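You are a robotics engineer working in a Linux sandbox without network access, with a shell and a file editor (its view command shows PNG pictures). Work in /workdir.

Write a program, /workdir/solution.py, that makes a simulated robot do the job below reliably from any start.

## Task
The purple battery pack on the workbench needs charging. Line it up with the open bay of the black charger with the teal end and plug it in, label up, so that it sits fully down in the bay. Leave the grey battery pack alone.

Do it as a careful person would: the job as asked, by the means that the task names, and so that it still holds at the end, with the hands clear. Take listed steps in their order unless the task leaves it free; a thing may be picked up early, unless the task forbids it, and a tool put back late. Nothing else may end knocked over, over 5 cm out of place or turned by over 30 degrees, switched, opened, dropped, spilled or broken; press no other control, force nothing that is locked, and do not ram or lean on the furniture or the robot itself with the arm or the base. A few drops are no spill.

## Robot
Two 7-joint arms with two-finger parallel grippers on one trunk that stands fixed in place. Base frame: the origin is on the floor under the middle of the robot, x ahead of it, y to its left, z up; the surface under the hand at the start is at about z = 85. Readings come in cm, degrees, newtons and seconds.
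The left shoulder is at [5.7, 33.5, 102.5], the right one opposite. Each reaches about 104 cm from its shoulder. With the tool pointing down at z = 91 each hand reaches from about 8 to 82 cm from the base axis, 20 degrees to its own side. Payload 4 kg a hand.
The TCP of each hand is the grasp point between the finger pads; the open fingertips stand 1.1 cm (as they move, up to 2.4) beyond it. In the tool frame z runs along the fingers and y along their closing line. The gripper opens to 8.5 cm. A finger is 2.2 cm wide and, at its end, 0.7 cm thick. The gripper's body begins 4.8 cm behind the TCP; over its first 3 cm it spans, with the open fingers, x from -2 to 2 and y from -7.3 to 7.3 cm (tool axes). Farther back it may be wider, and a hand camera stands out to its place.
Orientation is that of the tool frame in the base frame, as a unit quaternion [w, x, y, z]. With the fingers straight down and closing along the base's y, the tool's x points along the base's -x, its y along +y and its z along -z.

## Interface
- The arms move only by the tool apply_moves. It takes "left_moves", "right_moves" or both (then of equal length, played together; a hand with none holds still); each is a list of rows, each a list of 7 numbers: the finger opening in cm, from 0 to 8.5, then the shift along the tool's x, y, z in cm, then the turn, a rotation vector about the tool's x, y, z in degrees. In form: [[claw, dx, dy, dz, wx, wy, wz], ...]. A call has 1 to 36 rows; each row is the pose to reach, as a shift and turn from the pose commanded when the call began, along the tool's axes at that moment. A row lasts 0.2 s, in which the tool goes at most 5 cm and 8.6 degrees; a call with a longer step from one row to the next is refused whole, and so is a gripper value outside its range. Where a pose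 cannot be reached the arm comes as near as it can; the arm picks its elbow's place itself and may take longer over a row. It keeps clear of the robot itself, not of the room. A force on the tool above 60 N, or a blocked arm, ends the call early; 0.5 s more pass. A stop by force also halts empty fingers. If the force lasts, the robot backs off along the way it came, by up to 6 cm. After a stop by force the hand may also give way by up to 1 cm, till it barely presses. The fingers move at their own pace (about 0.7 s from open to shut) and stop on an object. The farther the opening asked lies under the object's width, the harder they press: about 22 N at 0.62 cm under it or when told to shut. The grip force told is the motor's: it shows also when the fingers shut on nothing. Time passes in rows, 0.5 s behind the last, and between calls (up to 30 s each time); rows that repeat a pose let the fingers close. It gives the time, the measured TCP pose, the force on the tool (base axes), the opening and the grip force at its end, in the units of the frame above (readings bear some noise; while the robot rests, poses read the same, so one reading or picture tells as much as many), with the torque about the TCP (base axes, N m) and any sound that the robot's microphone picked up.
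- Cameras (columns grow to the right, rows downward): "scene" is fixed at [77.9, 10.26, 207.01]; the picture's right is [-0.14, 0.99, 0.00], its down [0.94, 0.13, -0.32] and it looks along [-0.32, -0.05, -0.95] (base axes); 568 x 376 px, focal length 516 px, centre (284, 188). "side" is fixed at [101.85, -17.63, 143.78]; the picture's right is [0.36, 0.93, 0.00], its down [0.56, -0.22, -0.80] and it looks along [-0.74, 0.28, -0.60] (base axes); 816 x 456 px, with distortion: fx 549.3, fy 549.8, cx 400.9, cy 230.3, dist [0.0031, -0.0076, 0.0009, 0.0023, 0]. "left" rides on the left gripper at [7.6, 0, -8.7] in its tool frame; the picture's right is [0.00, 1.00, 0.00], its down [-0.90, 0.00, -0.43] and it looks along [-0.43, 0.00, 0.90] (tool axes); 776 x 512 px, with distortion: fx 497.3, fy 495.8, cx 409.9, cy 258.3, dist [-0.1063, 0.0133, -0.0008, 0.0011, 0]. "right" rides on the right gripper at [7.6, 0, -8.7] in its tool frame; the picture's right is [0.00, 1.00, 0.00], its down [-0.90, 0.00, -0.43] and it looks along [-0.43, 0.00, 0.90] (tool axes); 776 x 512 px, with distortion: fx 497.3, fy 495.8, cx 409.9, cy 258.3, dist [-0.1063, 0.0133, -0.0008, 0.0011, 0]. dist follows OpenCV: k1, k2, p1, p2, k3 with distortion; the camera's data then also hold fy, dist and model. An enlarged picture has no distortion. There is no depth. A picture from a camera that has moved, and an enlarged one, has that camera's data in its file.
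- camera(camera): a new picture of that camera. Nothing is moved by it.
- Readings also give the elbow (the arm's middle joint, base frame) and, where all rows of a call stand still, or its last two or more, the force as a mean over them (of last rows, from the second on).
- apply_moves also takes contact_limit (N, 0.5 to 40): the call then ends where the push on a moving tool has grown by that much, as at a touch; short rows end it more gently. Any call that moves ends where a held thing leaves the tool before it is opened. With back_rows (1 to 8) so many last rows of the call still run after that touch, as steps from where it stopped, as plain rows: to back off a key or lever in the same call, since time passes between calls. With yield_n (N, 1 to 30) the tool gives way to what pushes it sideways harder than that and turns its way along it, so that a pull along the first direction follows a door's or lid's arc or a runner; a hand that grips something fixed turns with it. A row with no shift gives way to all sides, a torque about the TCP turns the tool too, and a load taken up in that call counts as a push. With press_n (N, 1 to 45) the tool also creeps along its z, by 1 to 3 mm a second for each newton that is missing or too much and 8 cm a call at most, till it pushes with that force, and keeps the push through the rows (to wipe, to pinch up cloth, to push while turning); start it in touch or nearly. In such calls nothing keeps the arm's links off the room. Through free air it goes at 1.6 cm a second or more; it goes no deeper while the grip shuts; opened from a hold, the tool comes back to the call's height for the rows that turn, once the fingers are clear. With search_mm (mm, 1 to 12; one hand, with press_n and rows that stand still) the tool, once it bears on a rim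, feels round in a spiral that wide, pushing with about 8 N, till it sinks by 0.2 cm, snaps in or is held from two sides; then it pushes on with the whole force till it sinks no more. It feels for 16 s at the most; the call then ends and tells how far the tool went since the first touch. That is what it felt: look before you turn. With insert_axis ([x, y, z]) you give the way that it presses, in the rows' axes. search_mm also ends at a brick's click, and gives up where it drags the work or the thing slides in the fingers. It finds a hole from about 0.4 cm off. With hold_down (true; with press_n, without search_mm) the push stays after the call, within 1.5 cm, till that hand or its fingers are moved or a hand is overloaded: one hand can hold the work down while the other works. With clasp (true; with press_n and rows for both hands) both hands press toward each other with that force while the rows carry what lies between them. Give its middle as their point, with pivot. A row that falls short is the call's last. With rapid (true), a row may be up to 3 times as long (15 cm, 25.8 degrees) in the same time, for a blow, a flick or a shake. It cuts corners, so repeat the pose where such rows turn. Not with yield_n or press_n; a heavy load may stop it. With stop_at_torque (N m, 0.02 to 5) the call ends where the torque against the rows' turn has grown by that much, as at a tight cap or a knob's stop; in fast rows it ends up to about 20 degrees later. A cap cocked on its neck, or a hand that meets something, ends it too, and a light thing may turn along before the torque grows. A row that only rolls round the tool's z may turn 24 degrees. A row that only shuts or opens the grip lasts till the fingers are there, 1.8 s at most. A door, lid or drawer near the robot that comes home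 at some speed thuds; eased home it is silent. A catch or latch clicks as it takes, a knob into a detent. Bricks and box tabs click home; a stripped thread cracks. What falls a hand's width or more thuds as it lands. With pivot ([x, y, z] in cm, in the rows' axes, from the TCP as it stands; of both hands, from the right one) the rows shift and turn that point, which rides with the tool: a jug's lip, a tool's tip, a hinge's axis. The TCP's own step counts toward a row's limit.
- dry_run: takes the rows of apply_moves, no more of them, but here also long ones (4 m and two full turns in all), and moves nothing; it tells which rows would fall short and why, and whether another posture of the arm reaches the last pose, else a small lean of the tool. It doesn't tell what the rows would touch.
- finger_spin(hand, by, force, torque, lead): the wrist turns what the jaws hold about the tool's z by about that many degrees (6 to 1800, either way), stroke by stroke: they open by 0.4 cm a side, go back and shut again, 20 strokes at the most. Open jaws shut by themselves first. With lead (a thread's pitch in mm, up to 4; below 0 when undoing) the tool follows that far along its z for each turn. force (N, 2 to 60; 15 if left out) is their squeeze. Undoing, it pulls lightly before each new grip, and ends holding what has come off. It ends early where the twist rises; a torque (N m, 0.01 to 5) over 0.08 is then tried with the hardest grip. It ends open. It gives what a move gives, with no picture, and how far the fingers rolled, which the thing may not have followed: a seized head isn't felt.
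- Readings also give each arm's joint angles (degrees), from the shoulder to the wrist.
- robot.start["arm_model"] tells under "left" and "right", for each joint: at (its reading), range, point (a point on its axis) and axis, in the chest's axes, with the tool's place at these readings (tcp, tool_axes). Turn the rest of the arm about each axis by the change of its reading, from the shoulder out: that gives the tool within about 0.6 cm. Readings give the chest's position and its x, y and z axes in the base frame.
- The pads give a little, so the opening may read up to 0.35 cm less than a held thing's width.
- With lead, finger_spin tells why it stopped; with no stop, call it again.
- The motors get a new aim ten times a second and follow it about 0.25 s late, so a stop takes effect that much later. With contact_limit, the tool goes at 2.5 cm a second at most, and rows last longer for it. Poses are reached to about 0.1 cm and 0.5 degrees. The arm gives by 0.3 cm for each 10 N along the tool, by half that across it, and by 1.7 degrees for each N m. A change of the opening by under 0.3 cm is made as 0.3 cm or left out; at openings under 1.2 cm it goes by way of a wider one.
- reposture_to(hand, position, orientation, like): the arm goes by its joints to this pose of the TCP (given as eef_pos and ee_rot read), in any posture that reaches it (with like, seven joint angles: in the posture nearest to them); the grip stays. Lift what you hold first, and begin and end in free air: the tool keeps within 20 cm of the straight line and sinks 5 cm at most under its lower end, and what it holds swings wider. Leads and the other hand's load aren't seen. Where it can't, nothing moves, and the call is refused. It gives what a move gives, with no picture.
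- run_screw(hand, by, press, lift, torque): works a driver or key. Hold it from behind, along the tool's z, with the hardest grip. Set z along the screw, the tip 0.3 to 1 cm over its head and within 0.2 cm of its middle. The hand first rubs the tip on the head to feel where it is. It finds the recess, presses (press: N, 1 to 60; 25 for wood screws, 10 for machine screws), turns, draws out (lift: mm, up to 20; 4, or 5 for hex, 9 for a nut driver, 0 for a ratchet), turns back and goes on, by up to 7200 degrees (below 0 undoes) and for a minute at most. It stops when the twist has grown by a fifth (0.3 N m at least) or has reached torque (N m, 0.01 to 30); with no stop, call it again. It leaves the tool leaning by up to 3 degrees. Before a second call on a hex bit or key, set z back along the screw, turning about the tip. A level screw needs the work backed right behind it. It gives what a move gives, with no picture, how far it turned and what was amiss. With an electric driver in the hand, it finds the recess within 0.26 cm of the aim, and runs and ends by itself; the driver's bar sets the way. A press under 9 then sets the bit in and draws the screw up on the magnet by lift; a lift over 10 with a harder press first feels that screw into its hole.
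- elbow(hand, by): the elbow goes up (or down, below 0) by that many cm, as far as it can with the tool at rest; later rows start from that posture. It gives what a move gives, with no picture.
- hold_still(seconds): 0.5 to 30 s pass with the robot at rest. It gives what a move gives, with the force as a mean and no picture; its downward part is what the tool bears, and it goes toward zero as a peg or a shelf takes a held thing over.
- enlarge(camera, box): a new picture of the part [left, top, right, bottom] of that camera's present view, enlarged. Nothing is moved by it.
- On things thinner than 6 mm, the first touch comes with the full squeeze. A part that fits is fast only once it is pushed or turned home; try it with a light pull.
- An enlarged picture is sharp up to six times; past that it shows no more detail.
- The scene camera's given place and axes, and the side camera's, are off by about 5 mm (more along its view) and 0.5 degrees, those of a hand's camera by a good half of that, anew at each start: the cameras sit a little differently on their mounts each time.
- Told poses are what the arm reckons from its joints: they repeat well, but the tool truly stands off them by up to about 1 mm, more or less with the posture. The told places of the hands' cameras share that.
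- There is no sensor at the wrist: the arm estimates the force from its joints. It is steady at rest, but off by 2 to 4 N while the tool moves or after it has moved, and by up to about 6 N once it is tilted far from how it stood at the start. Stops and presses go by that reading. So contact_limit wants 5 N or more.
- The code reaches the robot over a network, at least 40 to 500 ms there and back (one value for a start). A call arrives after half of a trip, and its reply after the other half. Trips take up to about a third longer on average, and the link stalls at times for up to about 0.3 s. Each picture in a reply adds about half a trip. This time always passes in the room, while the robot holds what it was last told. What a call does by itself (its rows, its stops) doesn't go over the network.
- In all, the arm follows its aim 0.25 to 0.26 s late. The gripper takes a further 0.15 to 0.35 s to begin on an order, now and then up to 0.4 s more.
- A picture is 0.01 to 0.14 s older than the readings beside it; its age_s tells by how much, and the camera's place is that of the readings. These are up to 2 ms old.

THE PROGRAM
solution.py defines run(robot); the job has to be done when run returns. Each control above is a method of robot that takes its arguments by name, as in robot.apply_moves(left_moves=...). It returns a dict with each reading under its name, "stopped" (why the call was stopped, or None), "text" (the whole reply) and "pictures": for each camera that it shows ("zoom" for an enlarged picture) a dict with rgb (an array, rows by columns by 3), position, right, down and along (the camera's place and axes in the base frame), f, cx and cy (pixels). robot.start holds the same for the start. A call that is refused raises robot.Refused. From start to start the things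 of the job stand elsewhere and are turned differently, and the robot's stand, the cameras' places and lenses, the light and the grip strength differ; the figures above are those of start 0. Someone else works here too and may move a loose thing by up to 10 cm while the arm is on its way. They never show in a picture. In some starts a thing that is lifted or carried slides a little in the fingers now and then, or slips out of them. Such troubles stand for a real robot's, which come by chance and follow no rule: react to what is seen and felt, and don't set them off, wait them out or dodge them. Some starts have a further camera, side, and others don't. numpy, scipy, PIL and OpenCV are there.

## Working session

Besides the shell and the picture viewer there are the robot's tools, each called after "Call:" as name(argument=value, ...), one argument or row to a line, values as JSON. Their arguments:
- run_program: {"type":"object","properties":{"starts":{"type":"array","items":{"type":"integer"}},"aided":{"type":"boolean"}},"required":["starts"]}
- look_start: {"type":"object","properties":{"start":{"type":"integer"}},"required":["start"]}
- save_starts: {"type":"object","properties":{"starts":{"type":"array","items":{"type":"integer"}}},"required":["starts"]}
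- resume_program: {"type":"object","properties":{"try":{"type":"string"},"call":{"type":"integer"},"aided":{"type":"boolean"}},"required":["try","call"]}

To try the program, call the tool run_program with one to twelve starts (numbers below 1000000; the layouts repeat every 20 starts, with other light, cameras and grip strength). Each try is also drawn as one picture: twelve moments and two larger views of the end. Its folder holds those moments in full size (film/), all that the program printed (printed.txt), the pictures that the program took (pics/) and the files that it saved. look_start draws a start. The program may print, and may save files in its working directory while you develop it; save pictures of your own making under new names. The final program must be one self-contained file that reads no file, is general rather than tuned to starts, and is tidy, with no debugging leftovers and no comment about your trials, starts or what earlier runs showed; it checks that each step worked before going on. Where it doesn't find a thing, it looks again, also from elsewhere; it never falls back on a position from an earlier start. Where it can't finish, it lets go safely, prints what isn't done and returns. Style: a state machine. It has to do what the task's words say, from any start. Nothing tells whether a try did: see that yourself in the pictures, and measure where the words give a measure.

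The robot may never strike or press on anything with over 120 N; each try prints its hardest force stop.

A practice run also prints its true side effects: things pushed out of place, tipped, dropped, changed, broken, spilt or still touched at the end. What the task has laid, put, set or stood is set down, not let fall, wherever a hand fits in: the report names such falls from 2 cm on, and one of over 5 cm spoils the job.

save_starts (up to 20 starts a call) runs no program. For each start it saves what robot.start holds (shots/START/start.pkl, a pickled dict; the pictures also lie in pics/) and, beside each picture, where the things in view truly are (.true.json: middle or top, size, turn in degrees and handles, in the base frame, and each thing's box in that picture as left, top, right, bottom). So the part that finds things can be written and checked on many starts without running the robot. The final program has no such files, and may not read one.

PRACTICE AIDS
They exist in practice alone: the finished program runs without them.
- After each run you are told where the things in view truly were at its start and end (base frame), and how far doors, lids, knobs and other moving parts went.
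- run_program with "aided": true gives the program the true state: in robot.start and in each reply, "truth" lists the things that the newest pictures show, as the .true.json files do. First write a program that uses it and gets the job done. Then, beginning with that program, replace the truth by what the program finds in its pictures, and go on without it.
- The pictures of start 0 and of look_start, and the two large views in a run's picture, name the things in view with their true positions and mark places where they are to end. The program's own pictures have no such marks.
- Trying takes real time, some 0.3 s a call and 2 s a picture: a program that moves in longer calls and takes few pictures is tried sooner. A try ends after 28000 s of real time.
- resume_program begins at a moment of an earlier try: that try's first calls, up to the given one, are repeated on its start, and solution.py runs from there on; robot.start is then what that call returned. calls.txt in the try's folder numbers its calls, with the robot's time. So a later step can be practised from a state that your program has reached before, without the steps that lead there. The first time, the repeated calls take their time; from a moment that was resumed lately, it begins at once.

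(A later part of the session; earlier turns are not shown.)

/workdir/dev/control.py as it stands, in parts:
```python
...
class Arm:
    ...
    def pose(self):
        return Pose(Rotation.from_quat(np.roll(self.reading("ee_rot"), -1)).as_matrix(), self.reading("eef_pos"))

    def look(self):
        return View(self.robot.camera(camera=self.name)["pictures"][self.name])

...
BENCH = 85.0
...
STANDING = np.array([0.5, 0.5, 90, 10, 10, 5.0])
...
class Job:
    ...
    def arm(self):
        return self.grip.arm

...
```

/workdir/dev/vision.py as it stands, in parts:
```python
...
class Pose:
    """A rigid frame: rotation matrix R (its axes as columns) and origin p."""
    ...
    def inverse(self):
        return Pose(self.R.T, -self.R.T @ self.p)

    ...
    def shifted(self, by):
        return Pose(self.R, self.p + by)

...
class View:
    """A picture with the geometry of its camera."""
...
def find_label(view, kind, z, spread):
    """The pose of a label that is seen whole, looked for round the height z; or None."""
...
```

```bash
cd /workdir && cat dev/vision.py && wc -l dev/*.py
```

```text
import cv2
import numpy as np
from scipy.ndimage import map_coordinates
from scipy.optimize import least_squares
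from scipy.spatial.transform import Rotation

PACK_LABEL = np.array([6.02, 4.62])
CHARGER_LABEL = np.array([2.62, 9.02])


class Pose:
    """A rigid frame: rotation matrix R (its axes as columns) and origin p."""

    def __init__(self, R, p):
        self.R, self.p = np.asarray(R, float), np.asarray(p, float)

    def __mul__(self, other):
        return Pose(self.R @ other.R, self.at(other.p))

    def inverse(self):
        return Pose(self.R.T, -self.R.T @ self.p)

    def at(self, local):
        return np.asarray(local, float) @ self.R.T + self.p

    def shifted(self, by):
        return Pose(self.R, self.p + by)

    @property
    def yaw(self):
        return np.degrees(np.arctan2(self.R[1, 0], self.R[0, 0]))

    @property
    def tilt(self):
        return np.degrees(np.arccos(np.clip(self.R[2, 2], -1, 1)))


def turn(axis, degrees):
    return Rotation.from_euler(axis, degrees, degrees=True).as_matrix()


class View:
    """A picture with the geometry of its camera."""

    def __init__(self, picture):
        self.rgb = np.asarray(picture["rgb"], np.float32)
        axes = np.array([picture["right"], picture["down"], picture["along"]], float).T
        self.pose = Pose(Rotation.from_matrix(axes).as_matrix(), picture["position"])
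        self.f = picture["f"]
        self.K = np.array([[self.f, 0, picture["cx"] - 0.5],
                           [0, picture.get("fy", self.f), picture["cy"] - 0.5], [0, 0, 1]], float)
        self.dist = np.array(picture.get("dist", np.zeros(5)), float)
        r, g, b = np.log(cv2.GaussianBlur(self.rgb, (0, 0), 0.9) + 10).transpose(2, 0, 1)
        self.masks = {
            "purple": ((r + b) / 2 - g > 0.075) & (b - g > 0.01) & (r - g > 0.02) & (r - b < 0.4),
            "teal": (g - r > 0.13) & (b - g > -0.14) & (b - g < 0.22)}

    def rays(self, pixels):
        flat = cv2.undistortPoints(np.asarray(pixels, float).reshape(-1, 1, 2), self.K, self.dist)[:, 0]
        return np.c_[flat, np.ones(len(flat))] @ self.pose.R.T

    def on_level(self, pixels, z):
        rays = self.rays(pixels)
        return self.pose.p + rays * ((z - self.pose.p[2]) / np.minimum(rays[:, 2:], -1e-3))

    def pixels(self, points):
        local = self.pose.inverse().at(np.reshape(points, (-1, 3)))
        pixels = cv2.projectPoints(local, np.zeros(3), np.zeros(3), self.K, self.dist)[0][:, 0]
        pixels[np.hypot(local[:, 0], local[:, 1]) > 1.3 * local[:, 2]] = -1e3
        return pixels

    def inside(self, pixels, margin=2):
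        height, width = self.rgb.shape[:2]
        return np.all((pixels >= margin) & (pixels < [width - margin, height - margin]), axis=-1)

    def sample(self, image, pixels):
        return map_coordinates(image, [pixels[..., 1], pixels[..., 0]], order=1, mode="nearest")

    def brightness(self, frame, xs, ys):
        """Mean brightness of a patch of a frame's xy plane; None if it is out of the picture."""
        x, y = np.meshgrid(np.linspace(*xs, 12), np.linspace(*ys, 12))
        pixels = self.pixels(frame.at(np.c_[x.ravel(), y.ravel(), np.zeros(x.size)]))
        pixels = pixels[self.inside(pixels)]
        return self.sample(self.rgb[..., 1], pixels).mean() if len(pixels) > 70 else None

    def label_outlines(self, colour):
        """Sub-pixel border points of each white patch that is framed by that colour."""
        mask = self.masks[colour].astype(np.uint8)
        key = np.ascontiguousarray(self.rgb[..., 1 if colour == "purple" else 0])
        smooth = cv2.GaussianBlur(key, (0, 0), 0.7)
        slope = [cv2.Sobel(cv2.GaussianBlur(key, (0, 0), 1.5), cv2.CV_32F, *d) for d in ((1, 0), (0, 1))]
        near = cv2.dilate(mask, np.ones((3, 3), np.uint8)).astype(np.float32)
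        count, parts, stats, _ = cv2.connectedComponentsWithStats(cv2.dilate(mask, np.ones((7, 7), np.uint8)))
        for i in range(1, count):
            if stats[i, cv2.CC_STAT_AREA] < 200:
                continue
            part = (parts == i) & (mask > 0)
            hull = np.zeros_like(mask)
            cv2.fillConvexPoly(hull, cv2.convexHull(cv2.findNonZero(part.astype(np.uint8))), 1)
            rest = smooth[(hull > 0) & ~part]
            if len(rest) < 40:
                continue
            dark, light = np.median(smooth[part]), np.percentile(rest, 90)
            if light < 1.2 * dark + 10:
                continue
            white = ((smooth > 0.5 * (dark + light)) & (hull > 0)).astype(np.uint8)
            for contour in cv2.findContours(white, cv2.RETR_EXTERNAL, cv2.CHAIN_APPROX_NONE)[0]:
                size = np.sqrt(cv2.contourArea(contour))
                if size < 8:
                    continue
                points = contour[::max(1, len(contour) // 250), 0].astype(float)
                points = points[self.inside(points, 5)]
                inward = np.stack([self.sample(s, points) for s in slope], axis=1)
                inward /= np.linalg.norm(inward, axis=1, keepdims=True) + 1e-9
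                reach = np.clip(size / 20, 2.2, 4.0)
                framed = self.sample(near, points - reach * inward) > 0.5
                if framed.sum() < max(20, 0.5 * len(points)):
                    continue
                points, inward = points[framed], inward[framed]
                steps = np.linspace(-reach, reach, 21)
                rise = np.diff(self.sample(key, points[:, None] + steps[:, None] * inward[:, None]), axis=1)
                weight = np.maximum(rise - 0.3 * rise.max(axis=1, keepdims=True), 0) + 1e-9
                offset = weight @ (steps[1:] + steps[:-1]) / 2 / weight.sum(axis=1)
                yield points + offset[:, None] * inward

    def fit_label(self, outline, size, guess, spread):
        """Fits a rectangle to border points. spread: how far it may stray from the guess
        (degrees about and cm along the guess's axes). Gives its pose and the number of edges
        seen, or None if the points are no such rectangle."""
        rays, half = self.rays(outline), size / 2

        def pose_of(v):
            return guess * Pose(Rotation.from_rotvec(v[:3], degrees=True).as_matrix(), v[3:])

        def flat(v):
            frame = pose_of(v)
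            eye, local = frame.inverse().at(self.pose.p), rays @ frame.R
            depth = -eye[2] / np.minimum(local[:, 2], -1e-3)
            return eye[:2] + depth[:, None] * local[:, :2], self.f / np.maximum(depth, 1)

        def misses(v):
            xy, scale = flat(v)
            return (np.abs(xy) - half).max(axis=1) * scale

        def residuals(v, softness):
            miss = misses(v)
            return np.r_[miss / np.sqrt(1 + np.abs(miss) / softness) * np.sqrt(40 / len(miss)), v / spread]

        v = np.zeros(6)
        for softness in (30, 0.7):
            v = least_squares(residuals, v, args=(softness,), method="lm", max_nfev=250).x
        (xy, scale), on_edge = flat(v), np.abs(misses(v)) < 1.3
        if on_edge.mean() < 0.8:
            return None
        edges = 0
        for axis in (0, 1):
            for side in (-1, 1):
                along = xy[on_edge & (np.abs(side * xy[:, axis] - half[axis]) * scale < 1.3), 1 - axis]
                edges += len(along) > 3 and np.ptp(along) > 0.7 * half[1 - axis]
        return pose_of(v), edges


def arrow_score(view, label):
    """How much darker the pack's label is where its arrow should be than at the other end."""
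    arrow, blank = view.brightness(label, (1.6, 2.1), (-.3, .3)), view.brightness(label, (-2.8, -1.3), (-1.6, 1.6))
    return -1 if arrow is None or blank is None else 1 - arrow / blank


def bay_score(view, label):
    """How well the charger's bold print and black body lie on the label's -x side."""
    bold, fine = (view.brightness(label, xs, (-3.3, 3.3)) for xs in ((-.9, -.2), (.2, .9)))
    rails = [view.brightness(label, (-7, -3.5), ys) for ys in ((-5, -4.2), (4.2, 5))]
    rails = [r for r in rails if r is not None]
    if bold is None or fine is None or (rails and min(rails) > 0.65 * fine):
        return -1
    return 1 - bold / fine + (0.1 * (1 - min(rails) / fine) if rails else 0)


KINDS = {"pack": ("purple", PACK_LABEL, arrow_score, 0.2),
         "charger": ("teal", CHARGER_LABEL, bay_score, 0.03)}


def find_label(view, kind, z, spread):
    """The pose of a label that is seen whole, looked for round the height z; or None."""
    colour, size, score, least = KINDS[kind]
    best = None
    for outline in view.label_outlines(colour):
        centre, sides, angle = cv2.minAreaRect(view.on_level(outline, z)[:, :2].astype(np.float32))
        scale = np.sqrt(size.prod() / max(sides[0] * sides[1], 1e-6))
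        if not 0.5 < scale < 2:
            continue
        origin = np.r_[centre, z]
        if spread[5] > 1:
            origin = view.pose.p + (origin - view.pose.p) * scale
        for yaw in (angle, angle + 90):
            fit = view.fit_label(outline, size, Pose(turn("z", yaw), origin), spread)
            if fit is None or fit[1] < 4:
                continue
            for label in (fit[0], fit[0] * Pose(turn("z", 180), np.zeros(3))):
                value = score(view, label)
                if value > least:
                    least, best = value, label
    return best


def track_label(view, kind, guess, spread):
    """The pose of a label near a guess, from three of its edges or more; or None."""
    colour, size = KINDS[kind][:2]
    for outline in view.label_outlines(colour):
        fit = view.fit_label(outline, size, guess, spread)
        if fit is not None and fit[1] >= 3 and np.linalg.norm(fit[0].p - guess.p) < 4:
            return fit[0]
    return None
   33 dev/calib.py
  473 dev/control.py
   66 dev/exp1.py
   53 dev/exp2.py
   10 dev/mont.py
  213 dev/vision.py
  848 total
```

```bash
cd /workdir && cat dev/control.py
```

```text
# ---------------------------------------------------------------- arms

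UP = np.array([0.0, 0.0, 1.0])
OPEN, SHUT = 8.5, 0.0
TOUCH = 8


def wrap(degrees):
    return (degrees + 180) % 360 - 180


def tool_down(heading):
    """Fingers straight down, the hand camera looking out towards that heading."""
    return turn("z", heading) @ np.diag([-1.0, 1.0, -1.0])


def heading_of(tool):
    return np.degrees(np.arctan2(-tool.R[0, 1], tool.R[1, 1]))


def gap(a, b):
    """Distance and angle between two poses."""
    return np.linalg.norm(a.p - b.p), np.degrees(Rotation.from_matrix(a.R.T @ b.R).magnitude())


class Lost(Exception):
    """The pack has left the fingers."""


class Arm:
    def __init__(self, robot, name):
        self.robot, self.name = robot, name
        self.side = 1 if name == "left" else -1
        self.reply, self.claw = robot.start, OPEN
        model = robot.start["arm_model"][name]
        joints = np.array(model["point"])
        self.shoulder = np.r_[joints[0, :2], joints[1, 2]] + robot.start["chest position"]
        self.reach = np.linalg.norm(joints[3] - joints[1]) + np.linalg.norm(joints[5] - joints[3])
        self.hand_length = np.linalg.norm(model["tcp"] - joints[5])
        self.mount = self.pose.inverse() * View(robot.start["pictures"][name]).pose

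    def reading(self, what):
        return self.reply[f"{self.name}_{what}"]

    @property
    def pose(self):
        return Pose(Rotation.from_quat(np.roll(self.reading("ee_rot"), -1)).as_matrix(), self.reading("eef_pos"))

    def look(self):
        return View(self.robot.camera(camera=self.name)["pictures"][self.name])

    def to_wrist(self, tool):
        return tool.at([0, 0, -self.hand_length]) - self.shoulder

    def spare_reach(self, tool):
        return self.reach - np.linalg.norm(self.to_wrist(tool))

    def bearing(self, tool):
        x, y, _ = self.to_wrist(tool)
        return np.degrees(np.arctan2(y, x))

    def wrist_roll(self, tool):
        """About what the last joint reads at that pose."""
        return wrap(180 - self.side * (heading_of(tool) - self.bearing(tool)))

    def play(self, rows, **options):
        rows = [[self.claw] + [float(v) for v in row] for row in rows]
        self.reply = self.robot.apply_moves(**{f"{self.name}_moves": rows}, **options)
        print("   ", self.reply["clock"], self.name, self.reading("eef_pos"), round(heading_of(self.pose), 1), self.reading("opening"), self.reading("ft_force"), self.reading("joint angles"), self.reply["stopped"], [l for l in self.reply["text"].split("\n") if not l.startswith(("left", "right_", "chest", "clock", "right joints", "stopped"))])  # DEBUG
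        return self.reply["stopped"]

    def grip(self, claw):
        self.claw = claw
        self.play([np.zeros(6)] * 4)

    def move(self, goal, speed=18.0, spin=None, **options):
        """Goes straight to a pose, turning by spin about the vertical; tells why it was stopped."""
        while True:
            start = self.pose
            shortest = wrap(heading_of(goal) - heading_of(start))
            spin = shortest if spin is None else shortest + 360 * round((spin - shortest) / 360)
            rest = Rotation.from_matrix((turn("z", spin) @ start.R).T @ goal.R).as_rotvec(degrees=True)
            shift = goal.p - start.p
            needed = 1.3 * max(np.linalg.norm(shift) / (0.2 * speed), (abs(spin) + np.linalg.norm(rest)) / 8.0)
            share = 1 / max(np.ceil(needed / 30), 1)
            steps = np.linspace(0, 1, int(needed * share) + 2)[1:]
            rows = []
            for f in share * (steps - 0.25 * np.sin(2 * np.pi * steps) / (2 * np.pi)):
                R = turn("z", f * spin) @ start.R @ Rotation.from_rotvec(f * rest, degrees=True).as_matrix()
                rows.append(np.r_[start.R.T @ shift * f, Rotation.from_matrix(start.R.T @ R).as_rotvec(degrees=True)])
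            stopped = self.play(rows + rows[-1:], **options)
            if stopped or share == 1:
                return stopped
            if gap(self.pose, start)[0] < 1 and gap(self.pose, start)[1] < 5:
                return "the arm gets no farther"
            spin -= share * spin

    def swing(self, goal, **options):
        """Like move, but turns the way round that the wrist allows."""
        roll = self.wrist_roll(goal) - self.reading("joint angles")[6]
        return self.move(goal, spin=self.bearing(goal) - self.bearing(self.pose) - self.side * roll, **options)

    def is_at(self, goal, cm=0.6, degrees=3.0):
        distance, angle = gap(self.pose, goal)
        return distance < cm and angle < degrees

    def park(self):
        """Up and out to the arm's own side, in a posture with the elbow up that reaches far."""
        rest = Pose(tool_down(35 * self.side), self.shoulder + [30, self.side, 18])
        if self.is_at(rest, 2, 10):
            return
        self.move(Pose(self.pose.R, np.r_[self.pose.p[:2], max(self.pose.p[2], rest.p[2] - 4)]))
        self.swing(rest)
        joints = self.reading("joint angles")
        if abs(joints[0]) > 75 or abs(joints[2]) > 110:
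            try:
                self.reply = self.robot.reposture_to(
                    hand=self.name, position=rest.p.tolist(),
                    orientation=np.roll(Rotation.from_matrix(rest.R).as_quat(), 1).tolist(),
                    like=[0, 0, 0, 75, 0, 105, 145])
            except self.robot.Refused:
                print(f"The {self.name} arm keeps its posture.")


# ---------------------------------------------------------------- the job

BENCH = 85.0
PACK_WIDTH, PACK_HEIGHT = 6.6, 5.4
PACK_MIDDLE = -0.42
SEAT = Pose(np.eye(3), [-6.78, 0.0, 3.0])
GRIP_DEPTH = 0.7
HOVER = 4.5
CLEARANCE = 1.8

LEVEL = np.array([0.5, 0.5, 90, 10, 10, 1.0])
FREE = np.array([25, 25, 90, 10, 10, 5.0])
STANDING = np.array([0.5, 0.5, 90, 10, 10, 5.0])
PINCHED = np.array([2, 20, 2, 3, 1, 3.0])


def levelled(label):
    return Pose(turn("z", label.yaw), label.p)


class Grip:
    """A way to hold the pack by its long sides: with which arm, with the hand camera at the
    arrow's end (heading 180) or at the other (0), and how far the hand leans to reach farther."""

    def __init__(self, arm, heading, lean):
        self.arm, self.heading, self.lean = arm, heading, lean
        self.key = (arm.name, heading, lean)
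        self.tool = Pose(tool_down(heading) @ turn("y", lean), [PACK_MIDDLE, 0, lean / 90 - GRIP_DEPTH])

    def on(self, pack, above=0.0):
        return pack * self.tool.shifted(above * UP)


class Job:
    """Each state is a method that does one step, checks it and returns the next state."""

    def __init__(self, robot):
        self.robot = robot
        self.arms = [Arm(robot, "right"), Arm(robot, "left")]
        self.grip = None
        self.pack = None
        self.charger = None
        self.sighted_with = None
        self.held = None
        self.machine = np.zeros((0, 2))
        self.failed = set()
        self.visits = Counter()

    def run(self):
        state = self.survey
        while state is not None:
            self.visits[state.__name__] += 1
            if self.visits[state.__name__] > 12:
                state = self.give_up
            print("State:", state.__name__)
            try:
                state = state()
            except Lost:
                state = self.recover

    # Helpers

    @property
    def arm(self):
        return self.grip.arm

    @property
    def seat(self):
        return self.charger * SEAT

    def above_bay(self, R):
        return Pose(R, self.seat.p + 17 * UP)

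    def carry_height(self):
        return self.charger.p[2] + CLEARANCE + PACK_HEIGHT

    def withdraw(self, arm):
        if arm.pose.p[2] < self.seat.p[2] + 15:
            arm.move(self.above_bay(arm.pose.R))

    def view_pose(self, R, point, distance):
        """The tool pose from which the hand camera has a point just above its picture's middle."""
        camera = Pose(R, np.zeros(3)) * self.arm.mount
        return Pose(R, point - camera.at([0, -0.12 * distance, distance]))

    def see_pack(self, view):
        label = find_label(view, "pack", self.pack.p[2], FREE)
        print("    pack", show(label))  # DEBUG
        if label is not None:
            self.pack = levelled(label) if label.tilt < 3 else label
        return label is not None

    def check_held(self):
        """Makes sure that the pack is in the fingers and measures how it sits there."""
        if self.arm.reading("opening") < PACK_WIDTH - 1:
            raise Lost
        for _ in range(2):
            view = self.arm.look()
            tool = view.pose * self.arm.mount.inverse()
            label = track_label(view, "pack", tool * self.held, PINCHED)
            print("    held", show(label), "in grip", label and show(self.grip.tool * tool.inverse() * label))  # DEBUG
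            if label is not None:
                self.held, self.pack = tool.inverse() * label, label
                return view
        self.arm.grip(SHUT)
        if self.arm.reading("opening") < PACK_WIDTH - 1:
            raise Lost
        return None

    def bring_pack(self, label, **options):
        return self.arm.move(label * self.held.inverse(), **options)

    def cost(self, grip):
        arm, pack, seat = grip.arm, self.pack, self.seat
        lift = max(self.carry_height() - pack.p[2], 1.0)
        poses = [grip.on(pack, HOVER), grip.on(pack).shifted(lift * UP), grip.on(seat, 2.5 + CLEARANCE)]
        cost = 0.15 * grip.lean + (grip.heading == 0) + (arm.name == "left") - 1.5 * (grip.key == (self.grip and self.grip.key))
        cost += 10 * max(0, 0.8 - min(arm.spare_reach(p) for p in poses))
        cost += max(0, max(abs(arm.wrist_roll(p)) for p in poses) - 160)
        camera = (grip.on(pack) * arm.mount).p
        if len(self.machine):
            cost += 2 * max(0, 9 - np.linalg.norm(self.machine - camera[:2], axis=1).min())
        cost += 2 * max(0, -13 - self.charger.inverse().at(camera)[0])
        return cost + 30 * (grip.key in self.failed)

    # States

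    def survey(self):
        """Clears the view and finds pack, charger and the sander roughly with the fixed cameras."""
        for arm in self.arms:
            if self.charger is not None and self.grip is not None and arm is self.arm:
                self.withdraw(arm)
            arm.park()
        self.pack = self.charger = self.sighted_with = self.grip = None
        for name in ("scene", "side"):
            if name not in self.robot.start["pictures"] or (self.pack and self.charger):
                continue
            view = View(self.robot.camera(camera=name)["pictures"][name])
            self.pack = self.pack or find_label(view, "pack", BENCH + PACK_HEIGHT, LEVEL)
            self.charger = self.charger or find_label(view, "charger", BENCH + PACK_HEIGHT, LEVEL)
            if name == "scene":
                teal = cv2.morphologyEx(view.masks["teal"].astype(np.uint8), cv2.MORPH_OPEN, np.ones((7, 7)))
                pixels = np.argwhere(teal[::4, ::4])[:, ::-1] * 4
                teal_points = view.on_level(pixels, BENCH + PACK_HEIGHT) if len(pixels) else np.zeros((0, 3))
        print("    pack", show(self.pack), "charger", show(self.charger))  # DEBUG
        if not (self.pack and self.charger):
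            return self.give_up
        self.pack, self.charger = levelled(self.pack), levelled(self.charger)
        local = self.charger.inverse().at(teal_points)
        self.machine = teal_points[(np.linalg.norm(local[:, :2], axis=1) > 9) & (local[:, 0] > -15), :2]
        return self.plan

    def plan(self):
        """Chooses the grip that is in reach at both ends and keeps the hand camera off the sander."""
        grips = [Grip(arm, heading, lean) for arm in self.arms for heading in (180, 0) for lean in (0, 10, 20, 30)]
        best = min(grips, key=self.cost)
        print("    grip", best.key, round(self.cost(best), 1))  # DEBUG
        if self.grip is not None and best.arm is not self.arm:
            self.withdraw(self.arm)
            self.arm.park()
        self.grip = best
        return self.approach if self.sighted_with == best.key[:2] else self.sight_charger

    def sight_charger(self):
        """Measures the charger with the hand turned as it will be over the bay, so that the
        camera's mounting error cancels against the measurement of the held pack."""
        R = tool_down(self.charger.yaw + self.grip.heading)
        self.withdraw(self.arm)
        self.arm.swing(self.above_bay(R))
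        for distance in (21, 28):
            self.arm.move(self.view_pose(R, self.charger.p, distance))
            label = find_label(self.arm.look(), "charger", self.charger.p[2], STANDING)
            print("    charger", show(label))  # DEBUG
            if label is not None:
                self.charger, self.sighted_with = levelled(label), self.grip.key[:2]
                return self.approach
        return self.survey

    def approach(self):
        """Hovers over the pack until it is seen to lie still, square under the open fingers."""
        arm = self.arm
        hover = self.grip.on(self.pack, HOVER)
        if abs(arm.wrist_roll(hover) - arm.reading("joint angles")[6]) > 45:
            arm.swing(Pose(hover.R, self.seat.p + 9 * UP))
        if np.linalg.norm((hover.p - arm.pose.p)[:2]) > 4:
            arm.move(hover.shifted(3 * UP + 0.2 * (self.seat.p - hover.p) * [1, 1, 0]))
        for _ in range(5):
            hover, before = self.grip.on(self.pack, HOVER), self.pack
            if arm.move(hover, contact_limit=TOUCH + 4) or not arm.is_at(hover, 1.0, 5):
                self.failed.add(self.grip.key)
                return self.plan
            if not self.see_pack(arm.look()):
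                return self.relocate
            distance, angle = gap(self.pack, before)
            if distance > 3 or angle > 15:
                self.failed.clear()
                return self.plan
            if distance < 0.2 and angle < 1.5:
                return self.grasp
        return self.relocate

    def relocate(self):
        """Looks for the pack from higher up, then with the fixed cameras."""
        arm = self.arm
        self.robot.hold_still(seconds=1.0)
        for height in (10, 18):
            arm.move(Pose(arm.pose.R, np.r_[(arm.pose.p + 0.3 * (self.seat.p - arm.pose.p))[:2], self.charger.p[2] + height]))
            if self.see_pack(arm.look()):
                return self.plan
        return self.survey

    def grasp(self):
        """Lowers the fingers round the pack, sees that it is still between them and shuts them."""
        arm, hover = self.arm, self.arm.pose
        touched = arm.move(self.grip.on(self.pack), contact_limit=TOUCH)
        view = arm.look()
        label = track_label(view, "pack", self.pack, np.array([3, 3, 10, 2, 2, 1.0]))
        print("    between", show(label))  # DEBUG
        if label is not None:
            off = (label * self.grip.tool).inverse() * arm.pose
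            if abs(off.p[0]) < 0.6 and abs(off.p[1]) < 0.5 and off.p[2] > -1.0 and abs(off.yaw) < 4:
                self.pack, self.held = label, arm.pose.inverse() * label
                self.origin = label
                arm.grip(SHUT)
                if abs(arm.reading("opening") - PACK_WIDTH) < 0.5:
                    return self.carry
                self.held = None
                arm.grip(OPEN)
            elif touched and gap(label, self.pack)[0] < 0.5:
                self.failed.add(self.grip.key)
        arm.move(hover)
        return self.plan

    def carry(self):
        """Lifts the pack just over the charger's top, turns its arrow to the teal end and brings it over the bay."""
        arm = self.arm
        if self.check_held() is None:
            return self.put_back
        height = max(self.carry_height(), self.pack.p[2] + 1)
        self.bring_pack(Pose(self.pack.R, np.r_[self.pack.p[:2], height]), speed=10)
        if self.check_held() is None:
            return self.put_back
        local = self.charger.inverse().at(self.pack.p)
        clear = self.charger.at([min(local[0], 8), np.clip(local[1], -3, 3), height - self.charger.p[2]])
        self.bring_pack(Pose(levelled(self.pack).R, clear))
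        if self.check_held() is None:
            return self.put_back
        arm.swing(Pose(self.seat.R, np.r_[self.seat.p[:2], height]) * self.held.inverse())
        return self.align

    def align(self):
        """Brings the pack's foot square over the bay's mouth, by what the hand camera sees."""
        mouth = self.seat.shifted(2.9 * UP)
        for _ in range(6):
            view = self.check_held()
            if view is None:
                return self.put_back
            label = track_label(view, "charger", self.charger, STANDING)
            if label is not None:
                self.charger = levelled(label)
                mouth = self.seat.shifted(2.9 * UP)
            off = mouth.inverse() * self.pack
            print("    off", show(off), "charger", show(label))  # DEBUG
            if np.abs(off.p[:2]).max() < 0.12 and abs(off.p[2]) < 0.3 and gap(mouth, self.pack)[1] < 1:
                return self.insert
            far = np.abs(off.p[:2]).max() > 1 or gap(mouth, self.pack)[1] > 6
            self.bring_pack(mouth.shifted(far * CLEARANCE * UP), speed=6)
        return self.insert if np.abs(off.p[:2]).max() < 0.3 else self.put_back

    def insert(self):
        """Lowers the pack to the bay's floor and presses it home."""
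        arm = self.arm
        self.bring_pack(self.seat.shifted(-0.5 * UP), speed=2.5, contact_limit=TOUCH)
        if self.check_held() is not None:
            off = self.seat.inverse() * self.pack
            print("    off", show(off))  # DEBUG
            if abs(off.p[2]) < 0.8 and off.tilt < 6:
                arm.play([np.zeros(6)] * 8, press_n=14, insert_axis=(arm.pose.R.T @ -UP).tolist())
                return self.release
        arm.move(arm.pose.shifted(UP * max(self.carry_height() - self.pack.p[2], 0)), speed=6)
        return self.align if self.visits["insert"] % 3 else self.put_back

    def release(self):
        self.let_go()
        return self.verify

    def let_go(self):
        self.arm.grip(OPEN)
        self.held = None
        self.arm.move(self.arm.pose.shifted(HOVER * UP), speed=10)

    def verify(self):
        """Measures the pack against the charger once the fingers are off it."""
        arm = self.arm
        R = tool_down(self.charger.yaw + self.grip.heading)
        arm.move(self.view_pose(R, self.seat.p, 19))
        if not self.see_pack(arm.look()):
            return self.relocate
        arm.move(self.view_pose(R, self.charger.p, 22))
        label = find_label(arm.look(), "charger", self.charger.p[2], STANDING)
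        if label is not None:
            self.charger = levelled(label)
        off = self.seat.inverse() * self.pack
        print("    final", show(off), "charger", show(label))  # DEBUG
        if np.abs(off.p[:2]).max() < 0.6 and abs(off.p[2]) < 0.25 and off.tilt < 3 and abs(off.yaw) < 6:
            return self.finish
        return self.plan

    def recover(self):
        """The pack has slipped out: opens the hand and finds it again."""
        self.held = None
        self.arm.move(self.arm.pose.shifted(2 * UP))
        self.arm.grip(OPEN)
        return self.relocate

    def put_back(self):
        self.set_down()
        self.sighted_with = None
        return self.relocate

    def set_down(self):
        height = self.carry_height()
        self.bring_pack(Pose(self.pack.R, np.r_[self.pack.p[:2], height]))
        self.arm.swing(Pose(self.origin.R, np.r_[self.origin.p[:2], height]) * self.held.inverse())
        self.bring_pack(self.origin.shifted(-UP), contact_limit=TOUCH)
        self.let_go()

    def finish(self):
        self.withdraw(self.arm)
        self.arm.park()
        print("The purple pack sits fully down in the charger, label up, its arrow to the teal end.")

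    def give_up(self):
        if self.held is not None:
            self.set_down()
        if self.grip is not None:
            self.withdraw(self.arm)
            self.arm.park()
        print("Not done: the purple pack is not seated in the charger.")


def show(P):  # DEBUG
    return None if P is None else f"{P.p.round(2)} {Rotation.from_matrix(P.R).as_euler('xyz', degrees=True).round(1)}"  # DEBUG


def run(robot):
    Job(robot).run()
```

View /workdir/start0/pics/000_side.png

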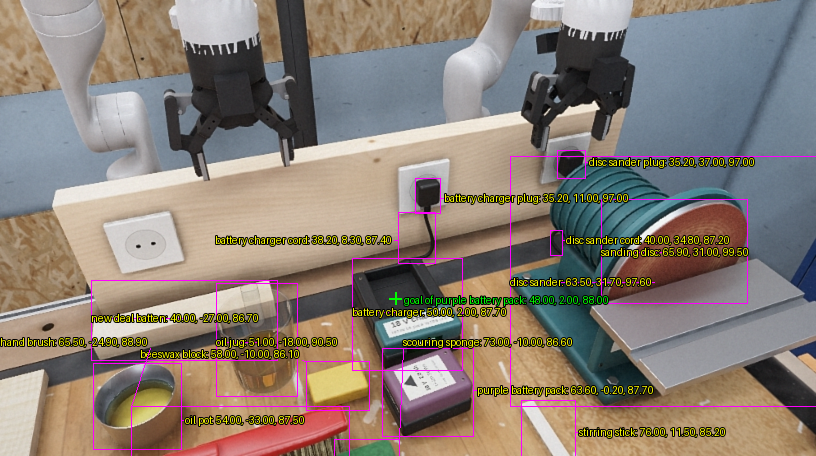

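```bash
cd /workdir && ls runs runs/004_start0 runs/004_start0/pics | head -120; cat runs/004_start0/printed.txt | head -60 | cut -c1-330
```

```text
runs:
002_start0
003_start0
003_start10
003_start15
003_start18
003_start3
003_start8
004_start0
004_start10
004_start15
004_start19

runs/004_start0:
calls.txt
film
film.png
pics
printed.txt
solution.py

runs/004_start0/pics:
000_left.json
000_left.png
000_right.json
000_right.png
000_scene.json
000_scene.png
000_side.json
000_side.png
006_scene.json
006_scene.png
010_right.json
010_right.png
015_right.json
015_right.png
018_right.json
018_right.png
021_right.json
021_right.png
023_right.json
023_right.png
031_right.json
031_right.png
034_right.json
034_right.png
036_right.json
036_right.png
045_right.json
045_right.png
050_right.json
050_right.png
053_right.json
053_right.png
055_right.json
055_right.png
065_left.json
065_left.png
070_left.json
070_left.png
073_left.json
073_left.png
075_left.json
075_left.png
086_right.json
086_right.png
091_right.json
091_right.png
093_right.json
093_right.png
095_right.json
095_right.png
105_left.json
105_left.png
112_left.json
112_left.png
114_left.json
114_left.png
116_left.json
116_left.png
126_right.json
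126_right.png
131_right.json
131_right.png
133_right.json
133_right.png
135_right.json
135_right.png
143_left.json
143_left.png
148_left.json
148_left.png
150_left.json
150_left.png
152_left.json
152_left.png
158_left.json
158_left.png
164_left.json
164_left.png
166_left.json
166_left.png
168_left.json
168_left.png
178_right.json
178_right.png
182_right.json
182_right.png
184_right.json
184_right.png
186_right.json
186_right.png
194_left.json
194_left.png
199_left.json
199_left.png
201_left.json
201_left.png
203_left.json
203_left.png
State: survey
    1.4 right [43.32, -15.33, 116.53] 0.1 8.52 [0.6, -0.2, -1.9] [2.3, 16.7, -33.8, 67.7, 9.3, 98.1, 146.4] None []
    4.1 right [36.02, -33.99, 120.52] -35.2 8.52 [-0.7, -0.4, -0.4] [-20.7, -0.4, -18.1, 77.6, -0.2, 102.7, 147.4] None []
    5.7 left [47.5, 26.37, 116.57] -0.0 8.52 [-0.5, 0.9, 0.5] [-26.3, 23.9, -60.1, 65.6, 20.9, 101.2, 152.7] None []
    8.0 left [36.02, 34.02, 120.5] 34.7 8.52 [0.2, 0.5, -0.1] [-54.5, 0.5, -52.1, 77.0, 0.3, 102.6, 147.8] None []
    pack [63.44  0.35 90.68] [ -0.   -0.  -86.2] charger [55.08  2.93 90.65] [-0.  0.  0.]
State: plan
    grip ('right', 180, 0) 0.0
State: sight_charger
    14.4 right [48.24, 2.9, 110.47] -179.8 8.52 [-0.4, -0.2, 1.3] [35.6, 36.4, -11.8, 45.1, 7.2, 99.5, -43.8] None []
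    16.3 right [54.17, 2.89, 102.1] -180.0 8.52 [0.6, -1.3, 0.1] [32.4, 43.3, -10.9, 47.6, 7.5, 89.4, -40.4] None []
    charger [55.01  2.16 91.08] [0.  0.2 0.1]
State: approach
    21.0 right [48.22, 2.13, 103.09] 94.0 8.52 [0.9, -1.4, 1.1] [42.5, 33.8, 5.6, 62.5, -3.1, 83.4, -123.4] None []
    23.0 right [60.41, 0.92, 97.43] 93.6 8.52 [-1.0, -0.7, -0.5] [33.8, 51.0, 6.5, 40.0, -5.2, 89.3, -116.0] None []
    25.7 right [63.38, 0.78, 94.47] 93.7 8.52 [-0.7, -2.2, 1.2] [32.0, 56.8, 6.6, 33.4, -5.6, 90.2, -114.7] None []
    pack [63.76 -0.37 90.89] [  0.4   0.  -85.8]
    27.7 right [63.74, 0.12, 94.71] 94.5 8.52 [-1.8, 0.4, 0.2] [31.7, 56.2, 6.7, 34.2, -5.2, 89.5, -113.4] None []
    pack [63.76 -0.35 90.86] [  0.2   0.1 -85.9]
State: grasp
    31.1 right [63.72, 0.01, 90.13] 94.0 8.52 [-0.2, -1.8, 1.2] [31.8, 57.4, 6.7, 40.0, -5.5, 83.1, -113.4] None []
    between [63.72 -0.34 90.87] [  0.4   0.  -85.9]
    33.7 right [63.67, 0.04, 90.19] 94.1 6.6 [-0.1, -2.8, 0.0] [31.6, 57.1, 6.5, 40.5, -5.7, 82.8, -113.2] None []
State: carry
    held [63.75 -0.39 90.88] [  0.3   0.  -85.9] in grip [-0.03  0.2  -0.03] [ 0.8 -0.  -0. ]
    36.6 right [63.52, -0.01, 97.71] 94.0 0.0 [-1.6, -0.5, -0.2] [31.2, 56.5, 6.9, 28.1, -5.9, 95.8, -113.9] stopped in row 6 (right hand): the held thing left the tool; the commanded pose is now the measured one []
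State: recover
    37.9 right [63.56, 0.0, 99.64] 94.0 0.0 [0.8, 0.5, 1.5] [30.9, 57.4, 7.0, 22.4, -6.1, 100.5, -114.2] None []
    40.6 right [63.55, 0.01, 99.65] 94.0 8.52 [0.7, 0.4, 1.3] [30.9, 57.5, 7.0, 22.4, -6.1, 100.5, -114.2] None []
State: relocate
    43.8 right [58.91, 0.57, 101.12] 94.0 8.52 [-0.2, -1.3, 0.9] [34.5, 48.1, 7.1, 39.2, -5.4, 93.1, -116.0] None []
    pack [61.44 -0.77 90.9 ] [  0.3  -0.  -88.3]
State: plan
    grip ('right', 180, 0) -1.5
State: approach
    48.3 right [61.39, -0.32, 94.71] 91.9 8.52 [-0.1, -0.4, 0.1] [32.8, 52.0, 7.4, 43.1, -6.0, 85.5, -115.7] None []
    pack [61.42 -0.78 90.89] [  0.3  -0.  -88.2]
State: grasp
    51.5 right [61.49, -0.32, 91.6] 91.5 8.52 [1.9, -1.1, 3.2] [33.1, 52.5, 7.6, 47.7, -6.2, 80.1, -115.9] stopped in row 2 (right hand): the force on the tool changed by as much as was asked; the commanded pose now lies on the row's line, as far along as the tool got []
    between [61.42 -0.78 90.83] [  0.3  -0.  -88.3]
    53.4 right [61.36, -0.32, 94.69] 92.1 8.52 [-1.0, -1.6, -0.6] [33.1, 51.6, 7.7, 44.0, -6.1, 84.7, -115.6] None []
State: plan
    grip ('right', 0, 0) 1.0
State: sight_charger
    56.0 right [48.26, 2.13, 111.12] 92.1 8.52 [-0.1, -1.7, -0.8] [43.1, 34.5, 8.3, 46.6, -4.7, 99.2, -124.9] None []
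    61.5 right [48.26, 2.13, 111.1] -133.8 8.52 [0.1, -1.1, 0.6] [32.5, 36.0, -17.5, 45.4, 10.0, 99.9, 1.1] None []
    66.9 right [48.3, 2.12, 111.09] 0.1 8.52 [-0.8, -1.6, -0.3] [23.1, 39.8, -45.0, 45.7, 27.6, 101.9, 125.9] None []
    68.9 right [55.86, 2.25, 102.47] 0.1 8.52 [0.7, -0.7, 1.4] [22.3, 50.0, -42.0, 41.7, 31.0, 96.1, 131.3] None []
    charger [55.46  1.76 91.02] [-0.  -0.1  0.2]
State: approach
    73.5 right [48.66, 1.75, 103.03] -88.4 8.52 [0.0, -1.3, 0.3] [26.8, 36.9, -25.6, 60.7, 15.1, 85.6, 42.7] None []
    75.6 right [58.91, 0.05, 97.7] -88.4 8.52 [-1.2, -0.1, 1.6] [23.3, 49.8, -24.9, 45.6, 18.9, 87.7, 50.9] None []
    78.2 right [61.39, -0.31, 94.74] -87.7 8.52 [-1.9, -1.8, 0.7] [22.7, 53.5, -24.3, 43.5, 19.6, 85.6, 53.0] None []
    pack [61.14 -1.27 90.9 ] [ -0.1  -0.1 -88.3]
    80.2 right [61.13, -0.87, 94.7] -88.5 8.52 [-0.7, -1.1, 0.4] [21.9, 52.8, -24.4, 44.9, 19.2, 85.1, 52.6] None []
    pack [61.14 -1.29 90.89] [ -0.4  -0.1 -88.3]
State: grasp
    83.4 right [61.16, -0.83, 91.57] -88.5 8.52 [-0.6, -2.5, 2.2] [21.5, 54.0, -24.1, 48.4, 19.3, 80.8, 52.0] stopped in row 2 (right hand): the force on the tool changed by as much as was asked; the commanded pose now lies on the row's line, as far along as the tool got []
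    between [61.14 -1.3  90.89] [ -0.3  -0.1 -88.3]
    85.6 right [61.04, -0.88, 94.77] -88.5 8.52 [0.3, 0.7, -0.6] [21.9, 52.6, -24.2, 45.2, 18.9, 85.0, 52.6] None []
```

```bash
cd /workdir && python - <<'E'
import re
s=open('dev/control.py').read()
s=s.replace('print("   ", self.reply["clock"]','dbg("   ", self.reply["clock"]')
s=re.sub(r'print\("    (\w+)"', r'dbg("    \1"', s)
s=s.replace('''            print("State:", state.__name__)
''','''            dbg("State:", state.__name__)  # DEBUG
''')
s=s.replace('''def show(P):  # DEBUG''','''def dbg(*a):  # DEBUG
    print(*a, file=open("debug.txt", "a"))  # DEBUG
# DEBUG
# DEBUG
def show(P):  # DEBUG''')
s=s.replace('''        self.mount = self.pose.inverse() * View(robot.start["pictures"][name]).pose
''','''        self.mount = self.pose.inverse() * View(robot.start["pictures"][name]).pose
        self.camera_error = np.zeros(3)
''')
s=s.replace('''        return View(self.robot.camera(camera=self.name)["pictures"][self.name])
''','''        self.reply = self.robot.camera(camera=self.name)
        view = View(self.reply["pictures"][self.name])
        view.pose = view.pose * Pose(np.eye(3), self.camera_error)
        return view
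''')
s=s.replace('''            tool = view.pose * self.arm.mount.inverse()
''','''            tool = self.arm.pose
''')
s=s.replace('''            label = find_label(self.arm.look(), "charger", self.charger.p[2], STANDING)
            dbg("    charger", show(label))  # DEBUG
            if label is not None:
''','''            view = self.arm.look()
            label = find_label(view, "charger", self.charger.p[2], STANDING)
            dbg("    charger", show(label))  # DEBUG
            if label is not None:
                along = view.pose.R[:, 2]
                error = np.clip((CHARGER_TOP - label.p[2]) / along[2], -1.2, 1.2)
                self.arm.camera_error[2] += error
                label = label.shifted(error * along)
''')
s=s.replace("GRIP_DEPTH = 0.7","GRIP_DEPTH = 1.2").replace("PACK_MIDDLE = -0.42","CHARGER_TOP = BENCH + 5.5\nPACK_MIDDLE = -0.42")
open('dev/control.py','w').write(s)
E
cat > dev/build.sh <<'E'
cd /workdir
(echo "from collections import Counter"; cat dev/vision.py dev/control.py) > solution.py
python -c "import ast;ast.parse(open('solution.py').read())"
E
sh dev/build.sh; grep -n "dbg" solution.py | wc -l
```

```text
12
```

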